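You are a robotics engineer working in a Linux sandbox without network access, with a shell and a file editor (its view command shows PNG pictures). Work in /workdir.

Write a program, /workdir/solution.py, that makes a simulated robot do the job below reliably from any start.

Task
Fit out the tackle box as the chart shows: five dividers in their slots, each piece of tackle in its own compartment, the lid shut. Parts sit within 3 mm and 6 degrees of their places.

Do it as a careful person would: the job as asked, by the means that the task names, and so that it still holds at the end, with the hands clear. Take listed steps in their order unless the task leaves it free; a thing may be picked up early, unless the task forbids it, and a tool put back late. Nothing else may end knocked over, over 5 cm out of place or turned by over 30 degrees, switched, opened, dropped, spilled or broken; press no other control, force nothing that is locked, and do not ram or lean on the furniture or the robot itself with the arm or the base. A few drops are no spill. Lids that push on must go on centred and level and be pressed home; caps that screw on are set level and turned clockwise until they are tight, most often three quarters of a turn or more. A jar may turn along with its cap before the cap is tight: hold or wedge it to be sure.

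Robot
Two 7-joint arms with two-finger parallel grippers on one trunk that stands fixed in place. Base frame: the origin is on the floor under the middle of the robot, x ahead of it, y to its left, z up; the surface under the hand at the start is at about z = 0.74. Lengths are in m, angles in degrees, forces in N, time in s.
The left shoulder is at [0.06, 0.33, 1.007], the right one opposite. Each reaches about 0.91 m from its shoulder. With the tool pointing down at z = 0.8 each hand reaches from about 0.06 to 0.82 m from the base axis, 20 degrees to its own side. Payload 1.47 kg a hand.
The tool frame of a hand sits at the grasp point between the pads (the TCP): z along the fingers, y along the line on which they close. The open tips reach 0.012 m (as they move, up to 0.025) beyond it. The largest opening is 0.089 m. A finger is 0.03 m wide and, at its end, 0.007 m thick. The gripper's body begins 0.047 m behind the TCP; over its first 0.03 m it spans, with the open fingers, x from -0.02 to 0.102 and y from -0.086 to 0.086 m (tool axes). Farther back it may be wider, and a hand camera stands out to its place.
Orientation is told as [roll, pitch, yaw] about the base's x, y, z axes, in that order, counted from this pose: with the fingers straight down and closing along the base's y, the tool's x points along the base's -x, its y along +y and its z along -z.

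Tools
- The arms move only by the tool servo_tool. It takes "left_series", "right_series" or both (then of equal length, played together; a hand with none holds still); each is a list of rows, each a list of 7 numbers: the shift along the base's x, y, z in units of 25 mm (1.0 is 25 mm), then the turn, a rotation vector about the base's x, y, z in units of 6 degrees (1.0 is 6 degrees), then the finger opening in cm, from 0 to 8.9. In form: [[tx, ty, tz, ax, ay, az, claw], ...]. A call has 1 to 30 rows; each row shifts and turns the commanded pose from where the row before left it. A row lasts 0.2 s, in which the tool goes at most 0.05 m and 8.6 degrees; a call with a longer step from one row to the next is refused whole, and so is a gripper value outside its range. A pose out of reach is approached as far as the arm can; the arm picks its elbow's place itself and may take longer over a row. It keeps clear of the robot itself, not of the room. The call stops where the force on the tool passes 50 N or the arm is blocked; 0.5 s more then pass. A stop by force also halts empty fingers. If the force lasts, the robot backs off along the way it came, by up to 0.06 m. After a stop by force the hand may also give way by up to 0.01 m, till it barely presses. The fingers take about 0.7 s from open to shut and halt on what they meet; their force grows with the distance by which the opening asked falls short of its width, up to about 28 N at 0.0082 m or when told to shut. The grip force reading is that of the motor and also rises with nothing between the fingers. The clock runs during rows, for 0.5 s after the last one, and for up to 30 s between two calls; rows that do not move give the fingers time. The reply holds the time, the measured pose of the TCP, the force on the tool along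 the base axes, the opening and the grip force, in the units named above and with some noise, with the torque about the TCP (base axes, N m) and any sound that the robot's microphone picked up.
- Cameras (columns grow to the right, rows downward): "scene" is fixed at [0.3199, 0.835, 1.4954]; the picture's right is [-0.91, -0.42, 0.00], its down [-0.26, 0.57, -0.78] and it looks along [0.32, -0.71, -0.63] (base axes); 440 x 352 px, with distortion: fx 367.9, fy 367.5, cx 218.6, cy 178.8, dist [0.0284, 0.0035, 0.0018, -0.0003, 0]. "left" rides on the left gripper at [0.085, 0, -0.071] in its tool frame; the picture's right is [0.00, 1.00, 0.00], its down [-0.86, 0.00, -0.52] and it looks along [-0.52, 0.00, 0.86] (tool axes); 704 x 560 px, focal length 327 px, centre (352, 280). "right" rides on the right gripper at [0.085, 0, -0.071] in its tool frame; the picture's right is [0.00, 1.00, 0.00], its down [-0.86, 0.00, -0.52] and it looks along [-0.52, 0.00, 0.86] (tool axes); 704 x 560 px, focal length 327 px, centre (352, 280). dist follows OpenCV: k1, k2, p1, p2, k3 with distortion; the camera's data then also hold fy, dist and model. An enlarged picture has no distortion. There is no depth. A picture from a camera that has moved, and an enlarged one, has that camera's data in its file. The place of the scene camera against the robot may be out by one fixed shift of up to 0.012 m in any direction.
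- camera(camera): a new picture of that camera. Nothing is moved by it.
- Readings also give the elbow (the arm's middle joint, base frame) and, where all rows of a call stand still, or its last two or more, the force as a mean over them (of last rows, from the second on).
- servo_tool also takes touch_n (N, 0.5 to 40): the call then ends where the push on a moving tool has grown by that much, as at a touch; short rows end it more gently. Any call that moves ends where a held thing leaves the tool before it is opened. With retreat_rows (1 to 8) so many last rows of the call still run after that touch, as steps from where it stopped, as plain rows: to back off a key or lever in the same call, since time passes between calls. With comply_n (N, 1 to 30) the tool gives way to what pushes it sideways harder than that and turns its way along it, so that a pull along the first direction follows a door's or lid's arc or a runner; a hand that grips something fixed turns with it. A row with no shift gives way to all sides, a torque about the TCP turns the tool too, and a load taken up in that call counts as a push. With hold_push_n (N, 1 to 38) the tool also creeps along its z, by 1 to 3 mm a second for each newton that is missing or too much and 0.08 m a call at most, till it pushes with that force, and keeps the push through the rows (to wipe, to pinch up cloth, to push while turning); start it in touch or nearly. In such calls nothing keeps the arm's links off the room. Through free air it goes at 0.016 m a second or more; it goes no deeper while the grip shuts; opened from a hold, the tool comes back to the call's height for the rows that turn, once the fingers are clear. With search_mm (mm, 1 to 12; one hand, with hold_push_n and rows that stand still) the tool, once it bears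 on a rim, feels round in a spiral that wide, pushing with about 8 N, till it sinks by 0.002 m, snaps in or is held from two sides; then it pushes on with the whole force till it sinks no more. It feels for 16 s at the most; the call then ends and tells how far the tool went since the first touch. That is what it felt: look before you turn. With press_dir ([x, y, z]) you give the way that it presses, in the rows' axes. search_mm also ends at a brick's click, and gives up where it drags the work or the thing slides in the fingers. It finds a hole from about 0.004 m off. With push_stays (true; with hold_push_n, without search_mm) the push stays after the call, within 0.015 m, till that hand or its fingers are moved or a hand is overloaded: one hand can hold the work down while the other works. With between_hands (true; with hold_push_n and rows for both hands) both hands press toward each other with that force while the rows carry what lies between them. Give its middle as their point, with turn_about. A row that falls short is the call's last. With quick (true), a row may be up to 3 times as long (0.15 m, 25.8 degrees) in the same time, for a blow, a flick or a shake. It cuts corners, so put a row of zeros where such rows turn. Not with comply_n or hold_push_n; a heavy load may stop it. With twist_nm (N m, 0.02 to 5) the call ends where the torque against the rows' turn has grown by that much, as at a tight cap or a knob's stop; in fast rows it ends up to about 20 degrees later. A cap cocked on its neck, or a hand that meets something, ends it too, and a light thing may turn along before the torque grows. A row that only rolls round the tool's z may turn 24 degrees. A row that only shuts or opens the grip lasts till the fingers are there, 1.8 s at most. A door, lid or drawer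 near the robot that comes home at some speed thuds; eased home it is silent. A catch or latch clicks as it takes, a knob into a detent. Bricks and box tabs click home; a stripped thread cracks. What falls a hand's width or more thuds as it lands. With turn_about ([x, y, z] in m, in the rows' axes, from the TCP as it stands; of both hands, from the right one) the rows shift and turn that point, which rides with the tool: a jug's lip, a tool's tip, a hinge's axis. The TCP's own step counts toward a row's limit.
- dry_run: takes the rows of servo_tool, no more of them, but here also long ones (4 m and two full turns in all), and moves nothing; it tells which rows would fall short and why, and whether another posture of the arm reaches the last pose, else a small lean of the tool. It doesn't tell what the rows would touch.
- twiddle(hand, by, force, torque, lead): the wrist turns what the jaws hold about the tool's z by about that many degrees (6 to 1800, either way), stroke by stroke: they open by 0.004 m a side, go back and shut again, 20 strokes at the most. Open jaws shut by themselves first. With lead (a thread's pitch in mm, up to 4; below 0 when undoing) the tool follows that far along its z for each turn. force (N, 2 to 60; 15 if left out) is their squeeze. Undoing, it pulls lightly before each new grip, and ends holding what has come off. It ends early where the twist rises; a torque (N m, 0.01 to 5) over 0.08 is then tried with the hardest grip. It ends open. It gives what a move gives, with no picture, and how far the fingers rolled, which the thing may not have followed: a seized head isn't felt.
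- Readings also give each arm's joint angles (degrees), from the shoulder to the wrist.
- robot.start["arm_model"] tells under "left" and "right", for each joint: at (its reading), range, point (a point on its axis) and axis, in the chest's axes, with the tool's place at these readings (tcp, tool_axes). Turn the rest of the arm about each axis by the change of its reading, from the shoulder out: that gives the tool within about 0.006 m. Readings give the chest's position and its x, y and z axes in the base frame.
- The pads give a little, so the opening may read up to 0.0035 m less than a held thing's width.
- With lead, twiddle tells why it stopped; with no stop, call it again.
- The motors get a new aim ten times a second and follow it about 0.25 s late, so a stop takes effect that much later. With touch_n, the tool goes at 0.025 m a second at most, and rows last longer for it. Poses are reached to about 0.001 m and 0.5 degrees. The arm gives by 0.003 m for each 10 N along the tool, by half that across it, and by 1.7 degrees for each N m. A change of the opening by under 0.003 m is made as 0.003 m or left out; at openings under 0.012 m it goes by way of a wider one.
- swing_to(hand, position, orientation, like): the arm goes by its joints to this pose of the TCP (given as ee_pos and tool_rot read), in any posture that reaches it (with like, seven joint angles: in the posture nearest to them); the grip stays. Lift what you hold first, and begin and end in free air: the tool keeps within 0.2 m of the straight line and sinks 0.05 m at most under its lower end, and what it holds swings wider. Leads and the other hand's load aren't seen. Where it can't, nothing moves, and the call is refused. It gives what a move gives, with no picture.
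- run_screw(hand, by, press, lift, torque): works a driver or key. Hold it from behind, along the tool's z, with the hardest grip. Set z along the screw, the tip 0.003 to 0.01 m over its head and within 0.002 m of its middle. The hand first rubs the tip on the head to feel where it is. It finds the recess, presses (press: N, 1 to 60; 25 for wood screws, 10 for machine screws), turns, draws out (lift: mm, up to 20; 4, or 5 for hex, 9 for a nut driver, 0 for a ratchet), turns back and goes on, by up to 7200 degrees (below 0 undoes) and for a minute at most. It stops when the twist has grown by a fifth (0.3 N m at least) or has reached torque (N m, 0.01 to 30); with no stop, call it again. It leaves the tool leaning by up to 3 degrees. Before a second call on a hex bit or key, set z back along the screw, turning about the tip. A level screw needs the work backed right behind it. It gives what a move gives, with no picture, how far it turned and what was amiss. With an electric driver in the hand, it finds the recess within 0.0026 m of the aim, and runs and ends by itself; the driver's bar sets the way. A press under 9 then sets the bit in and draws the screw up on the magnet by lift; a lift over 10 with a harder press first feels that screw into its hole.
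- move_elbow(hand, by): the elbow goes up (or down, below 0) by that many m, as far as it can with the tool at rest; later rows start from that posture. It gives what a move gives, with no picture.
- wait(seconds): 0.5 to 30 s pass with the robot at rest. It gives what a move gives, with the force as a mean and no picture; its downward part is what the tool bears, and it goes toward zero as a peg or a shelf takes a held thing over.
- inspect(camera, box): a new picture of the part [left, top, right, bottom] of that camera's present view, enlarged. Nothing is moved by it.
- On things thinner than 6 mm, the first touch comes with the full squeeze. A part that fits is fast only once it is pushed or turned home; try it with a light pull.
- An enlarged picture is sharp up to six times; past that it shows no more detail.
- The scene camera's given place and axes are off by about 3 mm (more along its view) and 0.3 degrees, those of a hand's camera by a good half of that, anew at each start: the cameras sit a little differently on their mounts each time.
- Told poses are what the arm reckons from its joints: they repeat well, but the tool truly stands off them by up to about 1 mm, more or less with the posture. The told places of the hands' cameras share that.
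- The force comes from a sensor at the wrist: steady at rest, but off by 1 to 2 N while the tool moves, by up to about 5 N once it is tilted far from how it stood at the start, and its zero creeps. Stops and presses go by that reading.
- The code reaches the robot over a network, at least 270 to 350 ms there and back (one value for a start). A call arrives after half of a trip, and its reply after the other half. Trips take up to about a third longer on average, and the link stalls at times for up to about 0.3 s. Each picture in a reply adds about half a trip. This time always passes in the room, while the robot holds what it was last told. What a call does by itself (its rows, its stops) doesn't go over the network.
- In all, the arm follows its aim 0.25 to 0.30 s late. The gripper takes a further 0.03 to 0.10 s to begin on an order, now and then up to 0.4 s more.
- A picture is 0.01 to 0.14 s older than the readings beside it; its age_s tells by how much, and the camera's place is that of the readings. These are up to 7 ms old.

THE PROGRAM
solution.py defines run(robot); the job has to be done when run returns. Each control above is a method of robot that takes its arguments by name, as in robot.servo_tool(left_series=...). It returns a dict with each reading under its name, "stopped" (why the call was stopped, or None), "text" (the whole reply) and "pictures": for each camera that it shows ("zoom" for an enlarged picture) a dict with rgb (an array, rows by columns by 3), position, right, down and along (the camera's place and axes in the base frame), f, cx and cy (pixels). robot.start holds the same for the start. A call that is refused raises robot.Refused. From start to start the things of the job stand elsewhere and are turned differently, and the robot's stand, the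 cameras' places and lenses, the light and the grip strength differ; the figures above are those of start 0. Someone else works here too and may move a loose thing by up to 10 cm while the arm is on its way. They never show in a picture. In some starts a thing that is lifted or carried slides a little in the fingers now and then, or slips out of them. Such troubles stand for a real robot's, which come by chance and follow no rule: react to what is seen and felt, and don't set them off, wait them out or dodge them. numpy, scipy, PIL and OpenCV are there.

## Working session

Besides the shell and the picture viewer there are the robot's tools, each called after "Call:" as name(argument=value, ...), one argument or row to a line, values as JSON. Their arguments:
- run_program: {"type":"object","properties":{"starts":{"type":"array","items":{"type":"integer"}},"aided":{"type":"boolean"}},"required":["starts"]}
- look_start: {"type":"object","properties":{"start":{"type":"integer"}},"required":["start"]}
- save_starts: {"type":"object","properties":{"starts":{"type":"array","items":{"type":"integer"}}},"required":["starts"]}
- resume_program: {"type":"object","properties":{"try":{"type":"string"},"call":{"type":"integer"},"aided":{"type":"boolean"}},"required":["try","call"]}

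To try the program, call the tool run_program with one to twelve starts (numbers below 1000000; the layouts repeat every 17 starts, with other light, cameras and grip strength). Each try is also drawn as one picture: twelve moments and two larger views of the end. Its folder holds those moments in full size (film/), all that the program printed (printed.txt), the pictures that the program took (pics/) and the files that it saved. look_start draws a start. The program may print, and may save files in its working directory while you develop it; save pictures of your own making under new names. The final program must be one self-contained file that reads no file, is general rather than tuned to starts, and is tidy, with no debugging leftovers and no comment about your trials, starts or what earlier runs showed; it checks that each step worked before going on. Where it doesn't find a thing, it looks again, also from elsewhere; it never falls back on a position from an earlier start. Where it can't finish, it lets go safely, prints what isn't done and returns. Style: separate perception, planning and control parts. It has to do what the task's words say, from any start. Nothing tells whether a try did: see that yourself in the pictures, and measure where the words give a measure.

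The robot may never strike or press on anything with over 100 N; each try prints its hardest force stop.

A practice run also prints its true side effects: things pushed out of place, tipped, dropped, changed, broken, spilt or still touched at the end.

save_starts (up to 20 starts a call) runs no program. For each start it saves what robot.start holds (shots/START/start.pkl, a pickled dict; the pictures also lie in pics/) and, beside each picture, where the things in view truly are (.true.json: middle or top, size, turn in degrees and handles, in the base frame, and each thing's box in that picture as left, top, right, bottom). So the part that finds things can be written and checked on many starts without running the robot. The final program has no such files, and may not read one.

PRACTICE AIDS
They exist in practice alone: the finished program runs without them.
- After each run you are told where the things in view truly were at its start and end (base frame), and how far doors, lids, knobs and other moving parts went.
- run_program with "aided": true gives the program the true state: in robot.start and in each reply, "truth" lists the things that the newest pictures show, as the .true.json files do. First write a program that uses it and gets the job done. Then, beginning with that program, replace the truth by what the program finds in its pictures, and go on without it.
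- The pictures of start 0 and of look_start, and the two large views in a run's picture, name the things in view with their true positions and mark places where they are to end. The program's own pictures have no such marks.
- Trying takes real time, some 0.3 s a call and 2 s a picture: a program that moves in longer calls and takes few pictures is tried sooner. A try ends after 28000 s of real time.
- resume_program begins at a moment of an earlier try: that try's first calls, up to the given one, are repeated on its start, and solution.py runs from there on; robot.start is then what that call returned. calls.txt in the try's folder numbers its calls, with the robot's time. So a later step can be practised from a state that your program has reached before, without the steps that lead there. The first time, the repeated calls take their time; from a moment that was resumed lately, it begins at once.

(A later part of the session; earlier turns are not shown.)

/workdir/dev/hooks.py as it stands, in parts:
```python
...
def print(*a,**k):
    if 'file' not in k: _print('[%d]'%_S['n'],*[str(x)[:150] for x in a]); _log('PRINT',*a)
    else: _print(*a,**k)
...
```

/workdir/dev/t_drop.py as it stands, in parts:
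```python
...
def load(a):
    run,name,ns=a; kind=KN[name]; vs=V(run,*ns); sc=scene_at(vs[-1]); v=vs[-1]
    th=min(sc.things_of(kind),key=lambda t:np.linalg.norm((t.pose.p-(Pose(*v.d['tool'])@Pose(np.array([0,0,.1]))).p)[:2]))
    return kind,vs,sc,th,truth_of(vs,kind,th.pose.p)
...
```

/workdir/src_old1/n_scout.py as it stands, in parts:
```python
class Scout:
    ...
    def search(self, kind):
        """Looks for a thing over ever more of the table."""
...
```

```bash
cd /workdir && cat src/n_scout.py; cat dev/hooks.py; cat dev/build.sh
```

```text
class Scout:
    """Moves the cameras about and keeps the scene up to date with what they show."""

    def __init__(self, mover):
        self.mover, self.rig, self.scene = mover, mover.rig, mover.scene
        self.offset = Pose()

    def views_from(self, hand, poses):
        """A view from each of the poses that the hand gets to."""
        for pose in poses:
            try:
                self.mover.travel(hand, hand.reach.within(pose), WIDE_OPEN)
            except Setback:
                continue
            yield hand.look()

    def close_views(self, hand, where, apart_from=None):
        """Views from near by of the point that where() gives, each from another side than the one before."""
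        scene, taken = self.scene, []
        while True:
            point, obstacles = where(), scene.obstacles(apart_from)
            options = [(view[0] + abs(wrap(yaw - hand.wound_yaw)) / 60 + 3 * (yaw in taken), yaw, view[1])
                       for yaw in range(0, 360, 45) if not taken or abs(wrap(yaw - taken[-1])) > 80
                       for view in [close_view(hand.reach, point, yaw, obstacles)] if view]
            options.sort(key=lambda option: option[0])
            taken.append(options[self.mover.travel_to_any(hand, [option[2] for option in options], WIDE_OPEN)][1])
            yield self.check_box(hand)[0] if scene.is_over_box(point, 0.06) else hand.look()

    def hands_for(self, point):
        """The hands, the one that is better placed for a point first."""
        return sorted(self.rig.hands, key=lambda hand: np.linalg.norm(point - hand.reach.shoulder)
                      + 0.4 * min(np.linalg.norm(point - hand.pose.p), 0.4))

    # ---- Box and chart

    def balance_colours(self):
        for hand in self.rig.hands:
            self.mover.park(hand)
            hand.white = white_point(hand.picture())

    def find_box(self):
        for hand in self.rig.hands:
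            self.mover.park(hand.other)
            places = ((0.45, 0.06), (0.35, 0.0), (0.55, 0.1), (0.45, 0.3))
            for view in self.views_from(hand, (tool_pose([x, y * hand.sign, 1.05]) for x, y in places)):
                box = find_box(view)
                if box is not None:
                    self.scene.move_box(box)
                    return
        raise Setback("the box wasn't found")

    def calibrate(self, hand):
        """Learns how the hand's camera sits on its mount, from views of the box at several turns of the wrist."""
        self.mover.park(hand.other)
        for height in (0.17, 0.2, 0.15):
            over = self.scene.box.apply([-0.04, 0.04 * hand.sign, height])
            poses = [tool_pose(over, yaw * hand.sign, pitch) for yaw, pitch in ((0, 0), (60, 10), (130, 0))]
            views = list(self.views_from(hand, poses))
            boxes = [follow_box(view, self.scene.box) for view in views]
            if len(views) == len(poses) and all(box is not None and box.apart(boxes[0])[0] < 0.015 for box in boxes):
                error, box = calibrate_mount(views, boxes)
                if rims_agree(views, box):
                    hand.mount_error = error
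                    self.scene.move_box(box)
                    return
            self.scene.move_box(next((box for box in boxes[::-1] if box is not None), self.scene.box))
        raise Setback(f"the {hand.side} camera couldn't be set against the box")

    def chart_views(self, hand, side):
        """Views toward the back of the table on one side; where a drawing shows, one aimed right at it follows."""
        self.mover.park(hand.other)
        x, y = self.scene.box.p[:2]
        poses = (tool_pose([max(x - back, 0.38), y + aside * side, 1.02], yaw * side, pitch)
                 for back, aside, yaw, pitch in ((0.1, 0.29, 5, -49), (0.15, 0.36, -8, -42), (0.05, 0.24, 18, -54),
                                                 (0.1, 0.29, 40, -45), (0.15, 0.1, -10, -45)))
        for view in self.views_from(hand, poses):
            yield view
            aims = [view.camera.p + view.rays(corners.mean(0)) for corners in drawing_corners(view)]
            yield from self.views_from(hand, (camera_pose(view.camera.p, aim, 16.0) for aim in aims[:1]))

    def read_chart(self):
        charts = (read_chart(view) for across, hand in product((1, -1), self.rig.hands)
                  for view in self.chart_views(hand, across * hand.sign))
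        self.scene.chart = next(filter(None, charts), None)
        if self.scene.chart is None:
            raise Setback("the chart couldn't be read")

    def check_box(self, hand):
        """Takes the box's pose from a view of this hand, as it stands; gives the view and that pose, if it shows."""
        view = hand.look()
        box = follow_box(view, self.scene.box)
        if box is not None:
            self.scene.move_box(box)
        return view, box

    def watch(self, hand, point=None, zoom=1.0):
        """Views of the box, or of a point over it, from a hand and from its partner, in terms of the first one's arm.

        The arms reckon their places slightly differently; the box, which both cameras see, ties them together.
        """
        far_view, far_box = self.check_box(hand.other)
        view, box = self.check_box(hand)
        if box is None and far_box is None:
            raise Setback("the box is out of sight")
        if box is not None and far_box is not None and box.apart(far_box)[0] < 0.008:
            offset = box @ far_box.inverse()
            self.offset = offset if hand is self.rig.left else offset.inverse()
        offset = self.offset if hand is self.rig.left else self.offset.inverse()
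        if box is None:
            self.scene.move_box(offset @ far_box)
        if point is not None:
            far_view = hand.other.look(point, zoom)
        far_view.camera = offset @ far_view.camera
        return [far_view, view]

    def views_of_box(self, place):
        """Two close views of a place, given in the box's frame, taken while the box stood still."""
        scene = self.scene
        for hand in self.hands_for(scene.box.apply(place)):
            views, box = [], scene.box
            try:
                for view in islice(self.close_views(hand, lambda: scene.box.apply(place)), 4):
                    views, box = [*(views if scene.box.apart(box)[0] < 0.005 else []), view], scene.box
                    if len(views) == 2:
                        return views
            except Setback:
                continue
        raise Setback("the box couldn't be looked into")

    def check_slot(self, slot, views=None):
        """Notes whether a divider sits in a slot, from the views if they show it, else from close ones."""
        scene = self.scene
        scene.seated.discard(slot)
        if (views and is_seated(views, divider_seat(scene.box, *slot), scene.screens())
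                or is_seated(self.views_of_box([lane_x(slot[0]), slot_y(slot[1]), 0.0]),
                             divider_seat(scene.box, *slot), scene.screens())):
            scene.seated.add(slot)
            scene.things = [thing for thing in scene.things if not scene.is_seated(thing)]

    def review_box(self):
        """Goes over all that should be in the box, and looks closer at whatever isn't plainly there."""
        scene = self.scene
        views, box = self.views_of_box([0, 0, 0.02]), scene.box
        doubted = [thing for thing in scene.things if scene.is_over_box(thing.pose.p)
                   and not sight_in_place(views, thing, scene.screens(thing))]
        for slot in scene.chart.slots:
            self.check_slot(slot, views if scene.box.apart(box)[0] < 0.004 else None)
        for thing in doubted:
            if thing in scene.things:
                self.inspect(thing)

    def look_at_lid(self):
        for hand in self.rig.hands:
            self.mover.post(hand, (60, 72, 50, 85, 90, 75))
        views = [self.check_box(hand)[0] for hand in self.rig.hands]
        angle = lid_angle(views, self.scene.box)
        if angle is None:
            raise Setback("the lid's tab isn't in sight")
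        self.scene.lid = angle

    # ---- Loose things

    def survey(self, hand, kinds, wide=False):
        """Looks over the hand's side of the table for things of these kinds, and for the boards."""
        scene, turn_out = self.scene, 25 * hand.sign
        places = [(0.36, 0.14, 0), (0.36, 0.40, 0), (0.6, 0.40, 0), (0.58, 0.2, 0), (0.62, 0.28, -15)]
        if wide:
            places = [(0.3, 0.02, 0), (0.5, 0.0, 0), (0.6, 0.12, -20), (0.45, 0.28, 0), (0.66, 0.42, -15),
                      (0.45, 0.55, 0), (0.28, 0.3, 10)]
            turn_out = 60 * hand.sign
        views = list(self.views_from(hand, (tool_pose([x, y * hand.sign, 1.0], turn_out * (1 - abs(pitch) / 20), pitch)
                                            for x, y, pitch in places)))
        if not views:
            raise Setback(f"the {hand.side} hand couldn't look over the table")
        scene.board = find_board(views, BOARD, scene.board, scene.screens())
        scene.move_rack(find_board(views, RACK, scene.rack, scene.screens()))
        scene.bare[hand.side] = bare_table(views)
        for kind in kinds:
            self.note_things(views, kind)

    def note_things(self, views, kind):
        """Brings the loose things of a kind up to date with the views."""
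        scene = self.scene
        found = [replace(thing, views=()) for thing in search_thing(views, kind, scene.screens())]
        if kind is DIVIDER and scene.rack:
            racked = [sight_racked(views, scene.rack, place, scene.screens()) for place in rack_places(scene.rack)]
            found = [replace(thing, views=thing.views[-1:]) for thing in racked] + found
        found = [thing for thing in found if thing.match > 0.55 and not scene.is_seated(thing)
                 and not any(is_part_of(thing, other) for other in scene.things)]
        known = [thing for thing in scene.things_of(kind) if not is_gone(views, thing, scene.screens())]
        count = DIVIDER_COUNT - len(scene.seated) if kind is DIVIDER else 1
        scene.things = [thing for thing in scene.things if thing.kind is not kind] + distinct(found + known)[:count]

    def find(self, kind):
        """A close sighting of the next thing of a kind, looked for over ever more of the table and in the box."""
        scene = self.scene
        hands = self.rig.hands if kind is DIVIDER else self.rig.hands[::-1]
        if scene.stale:
            self.survey(hands[0], [kind] if kind is DIVIDER else [one for one in TACKLE if not scene.is_packed(one)])
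            scene.stale = False
        searches = [partial(self.survey, hand, [kind], wide) for wide in (False, True) for hand in hands]
        searches.insert(1, lambda: self.note_things(self.views_of_box([0, 0, 0.02]), kind))
        while searches or scene.things_of(kind):
            thing = min(scene.things_of(kind), key=lambda one: (one.match > 0, one.pose.apart(scene.box)[0]),
                        default=None)
            if thing is None:
                searches.pop(0)()
            elif thing.views or self.inspect(thing):
                return thing
        raise Lost(f"the {kind.name} wasn't found")

    def inspect(self, thing):
        """Sights a thing closely from two sides, and tells whether it did; else forgets the thing."""
        for hand in self.hands_for(thing.pose.p):
            try:
                if self.sight_closely(hand, thing):
                    return True
                break
            except Setback:
                continue
        self.scene.things.remove(thing)
        return False

    def sight_closely(self, hand, thing):
        scene, views, box = self.scene, [], self.scene.box
        for view in islice(self.close_views(hand, lambda: thing.pose.p, thing), 4):
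            views, box = [*(views[-1:] if scene.box.apart(box)[0] < 0.005 else []), view], scene.box
            seen = sight_again(views, thing, scene.things, scene.screens(thing))
            if seen is None and len(views) > 1:
                views = views[-1:]
                seen = sight_again(views, thing, scene.things, scene.screens(thing))
            if seen is None:
                continue
            shift = seen.pose.apart(thing.pose)[0]
            scene.stale |= thing.match > 0 and shift > 0.025
            if len(views) > 1 and shift < 0.04:
                thing.adopt(self.come_to_rest(views, seen, scene.screens(thing)))
                return True
            thing.pose = seen.pose
        return False

    def follow_boards(self, views):
        scene = self.scene
        scene.board = follow_board(views, BOARD, scene.board, scene.screens())
        scene.move_rack(follow_board(views, RACK, scene.rack, scene.screens()))

    def come_to_rest(self, views, seen, screens):
        """A sighting, refined by what the thing stands in or lies on."""
        scene = self.scene
        self.follow_boards(views)
        for place in rack_places(scene.rack) if seen.kind is DIVIDER and scene.rack else ():
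            if place.apart(seen.pose)[0] < 0.018:
                racked = sight_racked(views, scene.rack, place, scene.screens())
                if racked.match > seen.match - 0.12:
                    return racked
        standing = seen.kind is TUB and scene.is_over_box(seen.pose.p) and stand_tub(views, seen, screens)
        if standing:
            return standing
        lying = (seen.kind is SPOOL and settle_spool(views, seen, scene.spool_rests(seen.pose.p), screens)
                 or settle(views, seen, scene.levels(seen), screens))
        return sharpened(views, lying, screens) if scene.is_on_box_floor(lying) else lying

    def confirm(self, hand, thing):
        """Refines a sighting by a view from where the hand stands; tells whether the thing is still just there."""
        scene, expected = self.scene, thing.pose
        view = self.check_box(hand)[0] if scene.is_over_box(expected.p) else hand.look()
        if scene.is_racked(thing):
            self.follow_boards([view])
            shows = sight_racked([view], scene.rack, thing.pose, scene.screens()).match > 0.45
        else:
            shows = sight_in_place([view], thing, scene.screens(thing))
            if shows:
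                boxed, screens = scene.is_on_box_floor(thing), scene.screens(thing)
                unmoved = shows.pose.apart(expected)[0] < (0.005 if boxed else 0.0035)
                views = [*(earlier for earlier in thing.views[-2:] if unmoved and earlier.side == hand.side), view]
                lying = fit_lying(views, thing.kind, thing.pose, screens)
                thing.adopt(sharpened(views, lying, screens) if boxed else lying)
        if not shows:
            thing.views = ()
        return bool(shows) and thing.pose.apart(expected)[0] < 0.012

    def in_hand(self, hand):
        """Measures the box, and how the load sits between the fingers; tells whether the load showed clearly."""
        load, tool = hand.load, hand.pose
        views = self.watch(hand, (tool @ load.pose).p, 3.0 if load.kind is DIVIDER else 2.0)
        seen = sight_held(views, load.kind, tool @ load.pose, tool.R, self.scene.screens())
        held = tool.inverse() @ seen.pose
        hand.load = Load(load.kind, held, hand.gap) if load.kind is DIVIDER else load.slid(held, hand.gap)
        return seen.match > 0.5


# ---- dev hooks
import pickle as _pk, time as _tm, traceback as _tb
_S=dict(n=0,truth={},job=None,t0=_tm.time(),div=[],log=open('log.txt','w'),stops=0)
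_KEY={'minnow':'minnow','pencil':'pencil','crank':'crank','popper':'popper','sinker':'sinker','bead tub':'tub','float':'float','leader spool':'spool','divider':'yellow divider'}
def _log(*a):
    print('[%d %.0fs]'%(_S['n'],_S['job'].rig.readings['t'] if _S['job'] else 0),*a,file=_S['log'],flush=True)
_print=print
def print(*a,**k):
    if 'file' not in k: _print('[%d]'%_S['n'],*[str(x)[:150] for x in a]); _log('PRINT',*a)
    else: _print(*a,**k)
_call=Rig.call
def _c(self,control,**a):
    _S['n']+=1
    if _S['n']==_S.get('limit',1150): raise KeyboardInterrupt
    r=_call(self,control,**a)
    if r.get('truth') and control in('camera','inspect'):
        _S['last']=r['truth']
    extra=[l[:160] for l in r['text'].split('\n') if control=='servo_tool' and not l.startswith(('left_','right_','chest','t:')) and 'joints allow' not in l and l.strip()]
    if extra: _log('  reply',str(extra)[:130])
    if control=='dry_run' and 'fall short' in r['text']: _log('  dry',r['text'][:200].replace('\n',' '))
    if control=='swing_to': _log('unwound',a['hand'],_v(r[a['hand']+'_joint angles']))
    return r
Rig.call=_c
_look=Hand.look
def _l(self,at=None,zoom=1.0):
    v=_look(self,at,zoom); sc=_S['job'].scene; v.n=_S['n']; v.truth=_S.get('last')
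    if _S.get('keep',True):
        _pk.dump(dict(pic=dict(rgb=(v.rgb*self.white*255).round().astype(np.uint8),position=v.camera.p,right=v.camera.R[:,0],down=v.camera.R[:,1],along=v.camera.R[:,2],f=v.focal,cx=v.centre[0]+.5,cy=v.centre[1]+.5),white=self.white,hands=[(b.pose.p,b.pose.R,b.half) for b in v.hands],truth=v.truth,box=sc.box and (sc.box.p,sc.box.R),side=self.side,seated=set(sc.seated),things=[(t.kind.name,t.pose.p,t.pose.R,t.match) for t in sc.things],tool=(self.pose.p,self.pose.R),load=self.load and (self.load.kind.name,self.load.pose.p,self.load.pose.R,self.load.width),board=sc.board and (sc.board.p,sc.board.R),rack=sc.rack and (sc.rack.p,sc.rack.R)),open('v%03d.pkl'%v.n,'wb'))
    return v
Hand.look=_l
def _tr(kind,p):
    c=[t for t in (_S.get('last') or []) if _KEY[kind.name] in t['name']]
    return min(c,key=lambda t:np.linalg.norm(np.array(t['centre'])-p)) if c else None
def _v(a): return ','.join('%.0f'%x for x in a)
def _err(kind,pose):
    t=_tr(kind,pose.p); tilt=angle_between(pose.R[:,2],UP)
    if not t: return 'at %s y%.0f t%.0f'%(_v(pose.p*1000),pose.yaw,tilt)
    return 'err %s yaw %.0f tilt %.0f/%s'%(_v((pose.p-t['centre'])*1000),wrap(pose.yaw-t['yaw']-(90 if kind is DIVIDER else 180),180 if kind is DIVIDER else 360) if kind.form!='round' else 0,tilt,t['tilt'])
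def _wrap(cls,name,after=None,before=None):
    f=getattr(cls,name); static=isinstance(cls.__dict__[name],staticmethod)
    def g(*a,**k):
        if before: before(*a,**k)
        t=_tm.time(); r=f(*a,**k); _S['dt']=_tm.time()-t
        if after: after(r,*a,**k)
        return r
    setattr(cls,name,staticmethod(g) if static else g)
def _t(p): return '%s y%.0f l%.0f'%(_v(p.p*1000),lean_and_yaw(p.R)[1],angle_between(p.R[:,2],-UP))
def _inbox(s,t):
    if t.kind is DIVIDER or not s.scene.is_over_box(t.pose.p): return ''
    c=s.scene.chart.compartments[t.kind]; return 'OFF %s y%.0f'%(_v((s.scene.box.local(t.pose.p)-c.middle)[:2]*1000),wrap(t.pose.yaw-s.scene.box.yaw-90))
_wrap(Scout,'inspect',lambda r,s,t:_log('inspect',r,t.kind.name,'m%.2f'%t.match,_err(t.kind,t.pose),_inbox(s,t),[v.n for v in t.views]))
_wrap(Scout,'confirm',lambda r,s,h,t:_log('confirm',r,'m%.2f %s'%(t.match,_err(t.kind,t.pose))))
_wrap(Scout,'in_hand',lambda r,s,h:_log('in_hand',r,_err(h.load.kind,h.pose@h.load.pose),'moved %.1fmm %.1fdeg'%(1000*_S['held'].apart(h.load.pose)[0],_S['held'].apart(h.load.pose)[1]),'gap',h.gap),lambda s,h:_S.update(held=h.load.pose))
_wrap(Scout,'survey',lambda r,s,h,k,w=False:_log('survey',h.side,w,' '.join('%s %.2f'%(t.kind.name[:3],t.match) for t in s.scene.things if t.kind in k),'board',s.scene.board and _v(s.scene.board.p*1000),'rack',s.scene.rack and _v(s.scene.rack.p*1000)))
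_wrap(Scout,'calibrate',lambda r,s,h:_log('cal',h.side,h.mount_error.p.round(4),turn_vector(h.mount_error.R).round(2),s.scene.box.p.round(4),round(s.scene.box.yaw,1)))
_wrap(Scout,'read_chart',lambda r,s:_log('chart',s.scene.chart.slots,[(c.lane,c.left,c.head) for c in s.scene.chart.compartments.values()]))
_wrap(Scout,'check_slot',lambda r,s,sl,v=None:_log('slot',sl,sl in s.scene.seated,_err(DIVIDER,divider_seat(s.scene.box,*sl))))
_wrap(Handler,'choose',lambda r,s,t,re,b=():_log('choose',t.kind.name,'%.0fs'%_S['dt'],r and '%s %s open %.0f/%.1f -> %s drop %.0f shift %.0f'%(r[0].side,_t(r[1].tool),1000*r[1].opening,1000*r[1].load.width,_t(r[2].tool),1000*r[2].drop,1000*np.linalg.norm(r[2].shift))))
_wrap(Handler,'pick',lambda r,s,h,t,g:_log('picked gap',h.gap))
_wrap(Handler,'drag',lambda r,s,h,t,g:(print if r else _log)('drag',t.kind.name,r,len(g),_t(h.pose),'%.0fs'%_S['dt']))
_wrap(Handler,'put_on_table',lambda r,s,h,t:print('set down',s.scene.things[-1].kind.name,_v(s.scene.things[-1].pose.p*1000)))
_wrap(Handler,'let_go',None,lambda s,h,o,d:_log('let go',_t(h.pose),'drop %.0f'%(1000*d),'F',h.reading('ft_force')))
_gr=Hand.grip
def _g(self,gap):
    g=self.gap; _gr(self,gap)
    if _S.get('letting'): _log('   grip',g,'ask %.4f'%gap,'->',self.gap)
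Hand.grip=_g
_wrap(Handler,'let_go',lambda r,s,h,o,d:(_S.update(letting=0),_log('   lifted F',h.reading('ft_force'))),lambda *a:_S.update(letting=1))
_wrap(Scout,'look_at_lid',lambda r,s:_log('lid',s.scene.lid,[t.get('now') for t in _S.get('last') or [] if 'lid' in t['name']]))
_mb=Scene.move_box
def _m(self,box):
    if self.box is not None and self.box.apart(box)[0]>0.006: print('box moved',_v((box.p-self.box.p)*1000))
    _mb(self,box)
Scene.move_box=_m
_att=Job.attempt
def _a(self,step,*a):
    def g(*a):
        try: return step(*a)
        except (ValueError,cv2.error): _print(_tb.format_exc()[-700:]); raise
    return _att(self,g,*a)
Job.attempt=_a
def _verdict(job):
    T={}
    for cam in ('scene','left','right'):
        for t in job.rig.call('camera',camera=cam).get('truth') or []: T[t['name'],str(t['centre'])]=t
    T=list(T.values()); b=[t for t in T if t['name']=='tackle box']
    if not b: return
    box=level_pose(*b[0]['centre'][:2],RIM_Z,b[0]['yaw']+90); out=[]
    for k,c in job.scene.chart.compartments.items():
        for t in T:
            if _KEY[k.name] in t['name']:
                d=(box.local(t['centre'])-c.middle)*1000; out.append('%s %.0f,%.0f,%.0f%s t%d'%(k.name[:3],d[0],d[1],d[2]+33-1000*k.half[2],' y%d'%wrap(t['yaw']+180-box.yaw-90) if k.form=='long' else '',t['tilt']))
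    _print('END',' | '.join(out),'lid',[t['now'] for t in T if 'lid' in t['name']])
def _main(job): job.do()
def run(robot):
    job=_S['job']=Job(robot)
    try:
        _main(job)
    except (Exception,KeyboardInterrupt): _print(_tb.format_exc()[-900:])
    finally:
        if job.scene.chart: _verdict(job)
        job.finish()
        _print('calls',_S['n'],'t',job.rig.readings['t'],'real %.0f'%(_tm.time()-_S['t0']))
#!/bin/bash
# build.sh [extra files]: library -> dev/lib.py ; library + extra -> solution.py
cd /workdir; cat src/*.py > dev/lib.py
if [ "$1" == "lib" ]; then exit; fi
cat src/*.py "$@" > solution.py
```

```bash
cd /workdir && ls runs | awk -F_ '{print $1}' | uniq -c | tail -14; for k in crank pencil minnow popper float; do echo == $k; grep -h "inspect True $k.*OFF" runs/04[3-9]_*/log.txt runs/05*/log.txt 2>/dev/null | grep err | python3 -c "
import sys,re,numpy as np
E=[];O=[]
for l in sys.stdin:
    m=re.search(r'err (\S+) yaw (\S+).*OFF (\S+) y(\S+)',l)
    if m: E.append([float(x) for x in m[1].split(',')]); O.append([float(x) for x in m[3].split(',')])
E=np.array(E);O=np.array(O)
print(len(E),'err med',np.median(E,0),'sd',E.std(0).round(1),'off med',np.median(O,0),'mean',O.mean(0).round(1),'sd',O.std(0).round(1))
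"; done; grep -h "inspect True crank.*OFF" runs/04[6-9]_*/log.txt runs/05*/log.txt | head -50
```

```text
      2 034
      2 035
      4 036
      8 037
      9 038
      8 044
      1 045
      1 046
      1 047
      1 048
      2 049
      9 050
      1 051
     12 052
== crank
31 err med [-1. -1.  0.] sd [1.5 1.8 1.7] off med [-1.  0.] mean [-1.8 -0.2] sd [2.7 2.4]
== pencil
22 err med [ 0. -1.  0.] sd [0.9 1.  0. ] off med [1. 1.] mean [1.3 0.7] sd [0.8 1.3]
== minnow
24 err med [1. 0. 0.] sd [0.8 1.  0.4] off med [1.5 0. ] mean [1.3 0. ] sd [1.  1.1]
== popper
21 err med [0. 0. 0.] sd [0.6 0.9 0.9] off med [0. 0.] mean [ 0.1 -0.1] sd [0.7 1.4]
== float
39 err med [ 0.  0. -1.] sd [0.7 0.9 0.2] off med [0. 0.] mean [-0.6  1.4] sd [1.1 2.8]
[250 464s] inspect True crank m0.84 err -1,-1,-0 yaw -1 tilt 0/0 OFF -1,-1 y-2 [247, 250]
[358 749s] inspect True crank m0.85 err -0,-1,-0 yaw -1 tilt 0/0 OFF 0,-0 y5 [354, 358]
[372 772s] inspect True crank m0.85 err 0,-0,-0 yaw 0 tilt 0/0 OFF 0,-0 y1 [369, 372]
[248 475s] inspect True crank m0.53 err -0,-4,-4 yaw 179 tilt 0/90 OFF -4,-1 y-141 [245, 248]
[279 532s] inspect True crank m0.77 err 2,2,-4 yaw 1 tilt 0/90 OFF -4,4 y42 [276, 279]
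[292 551s] inspect True crank m0.42 err -4,1,-4 yaw 178 tilt 0/90 OFF -8,1 y-141 [289, 292]
[305 571s] inspect True crank m0.53 err -0,1,-4 yaw -176 tilt 0/90 OFF -4,3 y-135 [302, 305]
[270 510s] inspect True crank m0.86 err -0,-1,0 yaw 2 tilt 4/0 OFF -1,0 y-2 [267, 270]
[270 482s] inspect True crank m0.84 err -1,-1,-0 yaw 0 tilt 0/0 OFF -1,-2 y-8 [267, 270]
[284 505s] inspect True crank m0.82 err -0,-1,-0 yaw -2 tilt 0/0 OFF 0,0 y-2 [281, 284]
[255 489s] inspect True crank m0.81 err -2,-1,0 yaw 2 tilt 5/0 OFF -1,-2 y1 [252, 255]
[268 494s] inspect True crank m0.85 err -0,-1,-0 yaw -0 tilt 0/0 OFF 1,1 y-8 [264, 268]
[282 516s] inspect True crank m0.89 err -1,-1,-0 yaw -1 tilt 0/0 OFF -1,-1 y-1 [279, 282]
[269 518s] inspect True crank m0.84 err 1,-0,-1 yaw 1 tilt 6/0 OFF -1,4 y4 [265, 269]
[285 550s] inspect True crank m0.83 err -1,-1,-0 yaw -2 tilt 0/0 OFF -1,-0 y-2 [282, 285]
[273 522s] inspect True crank m0.87 err -2,1,-0 yaw -1 tilt 0/0 OFF -2,-2 y1 [270, 273]
[287 544s] inspect True crank m0.82 err -2,1,-0 yaw -1 tilt 0/0 OFF 1,-1 y0 [284, 287]
[7 540s] inspect True crank m0.81 err 0,4,-3 yaw -176 tilt 7/90 OFF -5,6 y-135 [4, 7]
[22 568s] inspect True crank m0.70 err -2,4,-4 yaw 1 tilt 0/90 OFF -5,0 y-2 [19, 22]
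[31 583s] inspect True crank m0.67 err -2,1,-4 yaw -1 tilt 0/90 OFF -5,-3 y-4 [28, 31]
[45 606s] inspect True crank m0.69 err -5,3,-4 yaw 176 tilt 0/90 OFF -4,0 y177 [42, 45]
```

```bash
cd /workdir && ls start0 start0/pics; python3 -c "
import cv2
im=cv2.imread('start0/pics/000_scene.png'); print(im.shape); cv2.imwrite('/tmp/s0.png',cv2.resize(im,None,fx=2.6,fy=2.6,interpolation=cv2.INTER_CUBIC))"; cat start0/pics/000_scene.json | head -c 1500; echo; python3 -c "
import json
d=json.load(open('/workdir/shots/0/pics/'+[f for f in __import__('os').listdir('/workdir/shots/0/pics') if 'scene' in f and 'true' in f][0]))
for t in (d if isinstance(d,list) else d.get('things',d)): print({k:v for k,v in t.items() if k!='box'})
"
```

```text
start0:
pics

start0/pics:
000_left.json
000_left.png
000_right.json
000_right.png
000_scene.json
000_scene.png
(352, 440, 3)
{"position": [0.3199, 0.835, 1.4954], "right": [-0.9093, -0.4161, 0.0], "down": [-0.2615, 0.5715, -0.7778], "along": [0.3237, -0.7073, -0.6285], "f": 367.9, "cx": 218.6, "cy": 178.8, "fy": 367.5, "dist": [0.0284, 0.0035, 0.0018, -0.0003, 0], "model": "radial", "age_s": 0.04}
{'name': 'tackle box', 'centre': [0.63, 0.005, 0.758], 'size': [0.232, 0.165, 0.036], 'yaw': -94.0, 'tilt': 0, 'foot_top_z': [0.74, 0.776]}
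{'name': 'yellow divider', 'centre': [0.643, 0.327, 0.767], 'size': [0.003, 0.05, 0.031], 'yaw': -82.0, 'tilt': 0, 'foot_top_z': [0.752, 0.783]}
{'name': 'yellow divider', 'centre': [0.648, 0.287, 0.767], 'size': [0.003, 0.05, 0.031], 'yaw': -82.0, 'tilt': 0, 'foot_top_z': [0.752, 0.783]}
{'name': 'yellow divider', 'centre': [0.654, 0.248, 0.767], 'size': [0.003, 0.05, 0.031], 'yaw': -82.0, 'tilt': 0, 'foot_top_z': [0.752, 0.783]}
{'name': 'yellow divider', 'centre': [0.659, 0.208, 0.767], 'size': [0.003, 0.05, 0.031], 'yaw': -82.0, 'tilt': 0, 'foot_top_z': [0.752, 0.783]}
{'name': 'yellow divider', 'centre': [0.665, 0.169, 0.767], 'size': [0.003, 0.05, 0.031], 'yaw': -82.0, 'tilt': 0, 'foot_top_z': [0.752, 0.783]}
{'name': 'green minnow lure', 'centre': [0.466, -0.227, 0.749], 'size': [0.09, 0.021, 0.016], 'yaw': -89.0, 'tilt': 134, 'foot_top_z': [0.735, 0.764]}
{'name': 'pink pencil lure', 'centre': [0.59, -0.235, 0.76], 'size': [0.092, 0.021, 0.016], 'yaw': -90.0, 'tilt': 0, 'foot_top_z': [0.752, 0.768]}
{'name': 'orange crank lure', 'centre': [0.58, -0.354, 0.76], 'size': [0.054, 0.025, 0.016], 'yaw': -90.0, 'tilt': 0, 'foot_top_z': [0.752, 0.768]}
{'name': 'red popper lure', 'centre': [0.588, -0.42, 0.748], 'size': [0.08, 0.023, 0.016], 'yaw': -178.0, 'tilt': 0, 'foot_top_z': [0.74, 0.756]}
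{'name': 'bell sinker', 'centre': [0.633, -0.355, 0.763], 'size': [0.023, 0.023, 0.023], 'yaw': -90.0, 'tilt': 0, 'foot_top_z': [0.752, 0.775]}
{'name': 'purple bead tub', 'centre': [0.515, -0.374, 0.763], 'size': [0.026, 0.026, 0.022], 'yaw': 89.0, 'tilt': 0, 'foot_top_z': [0.752, 0.774]}
{'name': 'white float', 'centre': [0.76, -0.193, 0.748], 'size': [0.1, 0.017, 0.018], 'yaw': 115.0, 'tilt': 19, 'foot_top_z': [0.73, 0.765]}
{'name': 'blue leader spool', 'centre': [0.687, -0.174, 0.76], 'size': [0.042, 0.042, 0.016], 'yaw': 151.0, 'tilt': 0, 'foot_top_z': [0.752, 0.768]}
{'name': 'tackle board', 'centre': [0.615, -0.285, 0.75], 'size': [0.23, 0.22, 0.019], 'yaw': -90.0, 'tilt': 0, 'foot_top_z': [0.74, 0.759]}
{'name': 'divider board', 'centre': [0.654, 0.248, 0.75], 'size': [0.2, 0.1, 0.02], 'yaw': -82.0, 'tilt': 0, 'foot_top_z': [0.74, 0.76]}
```

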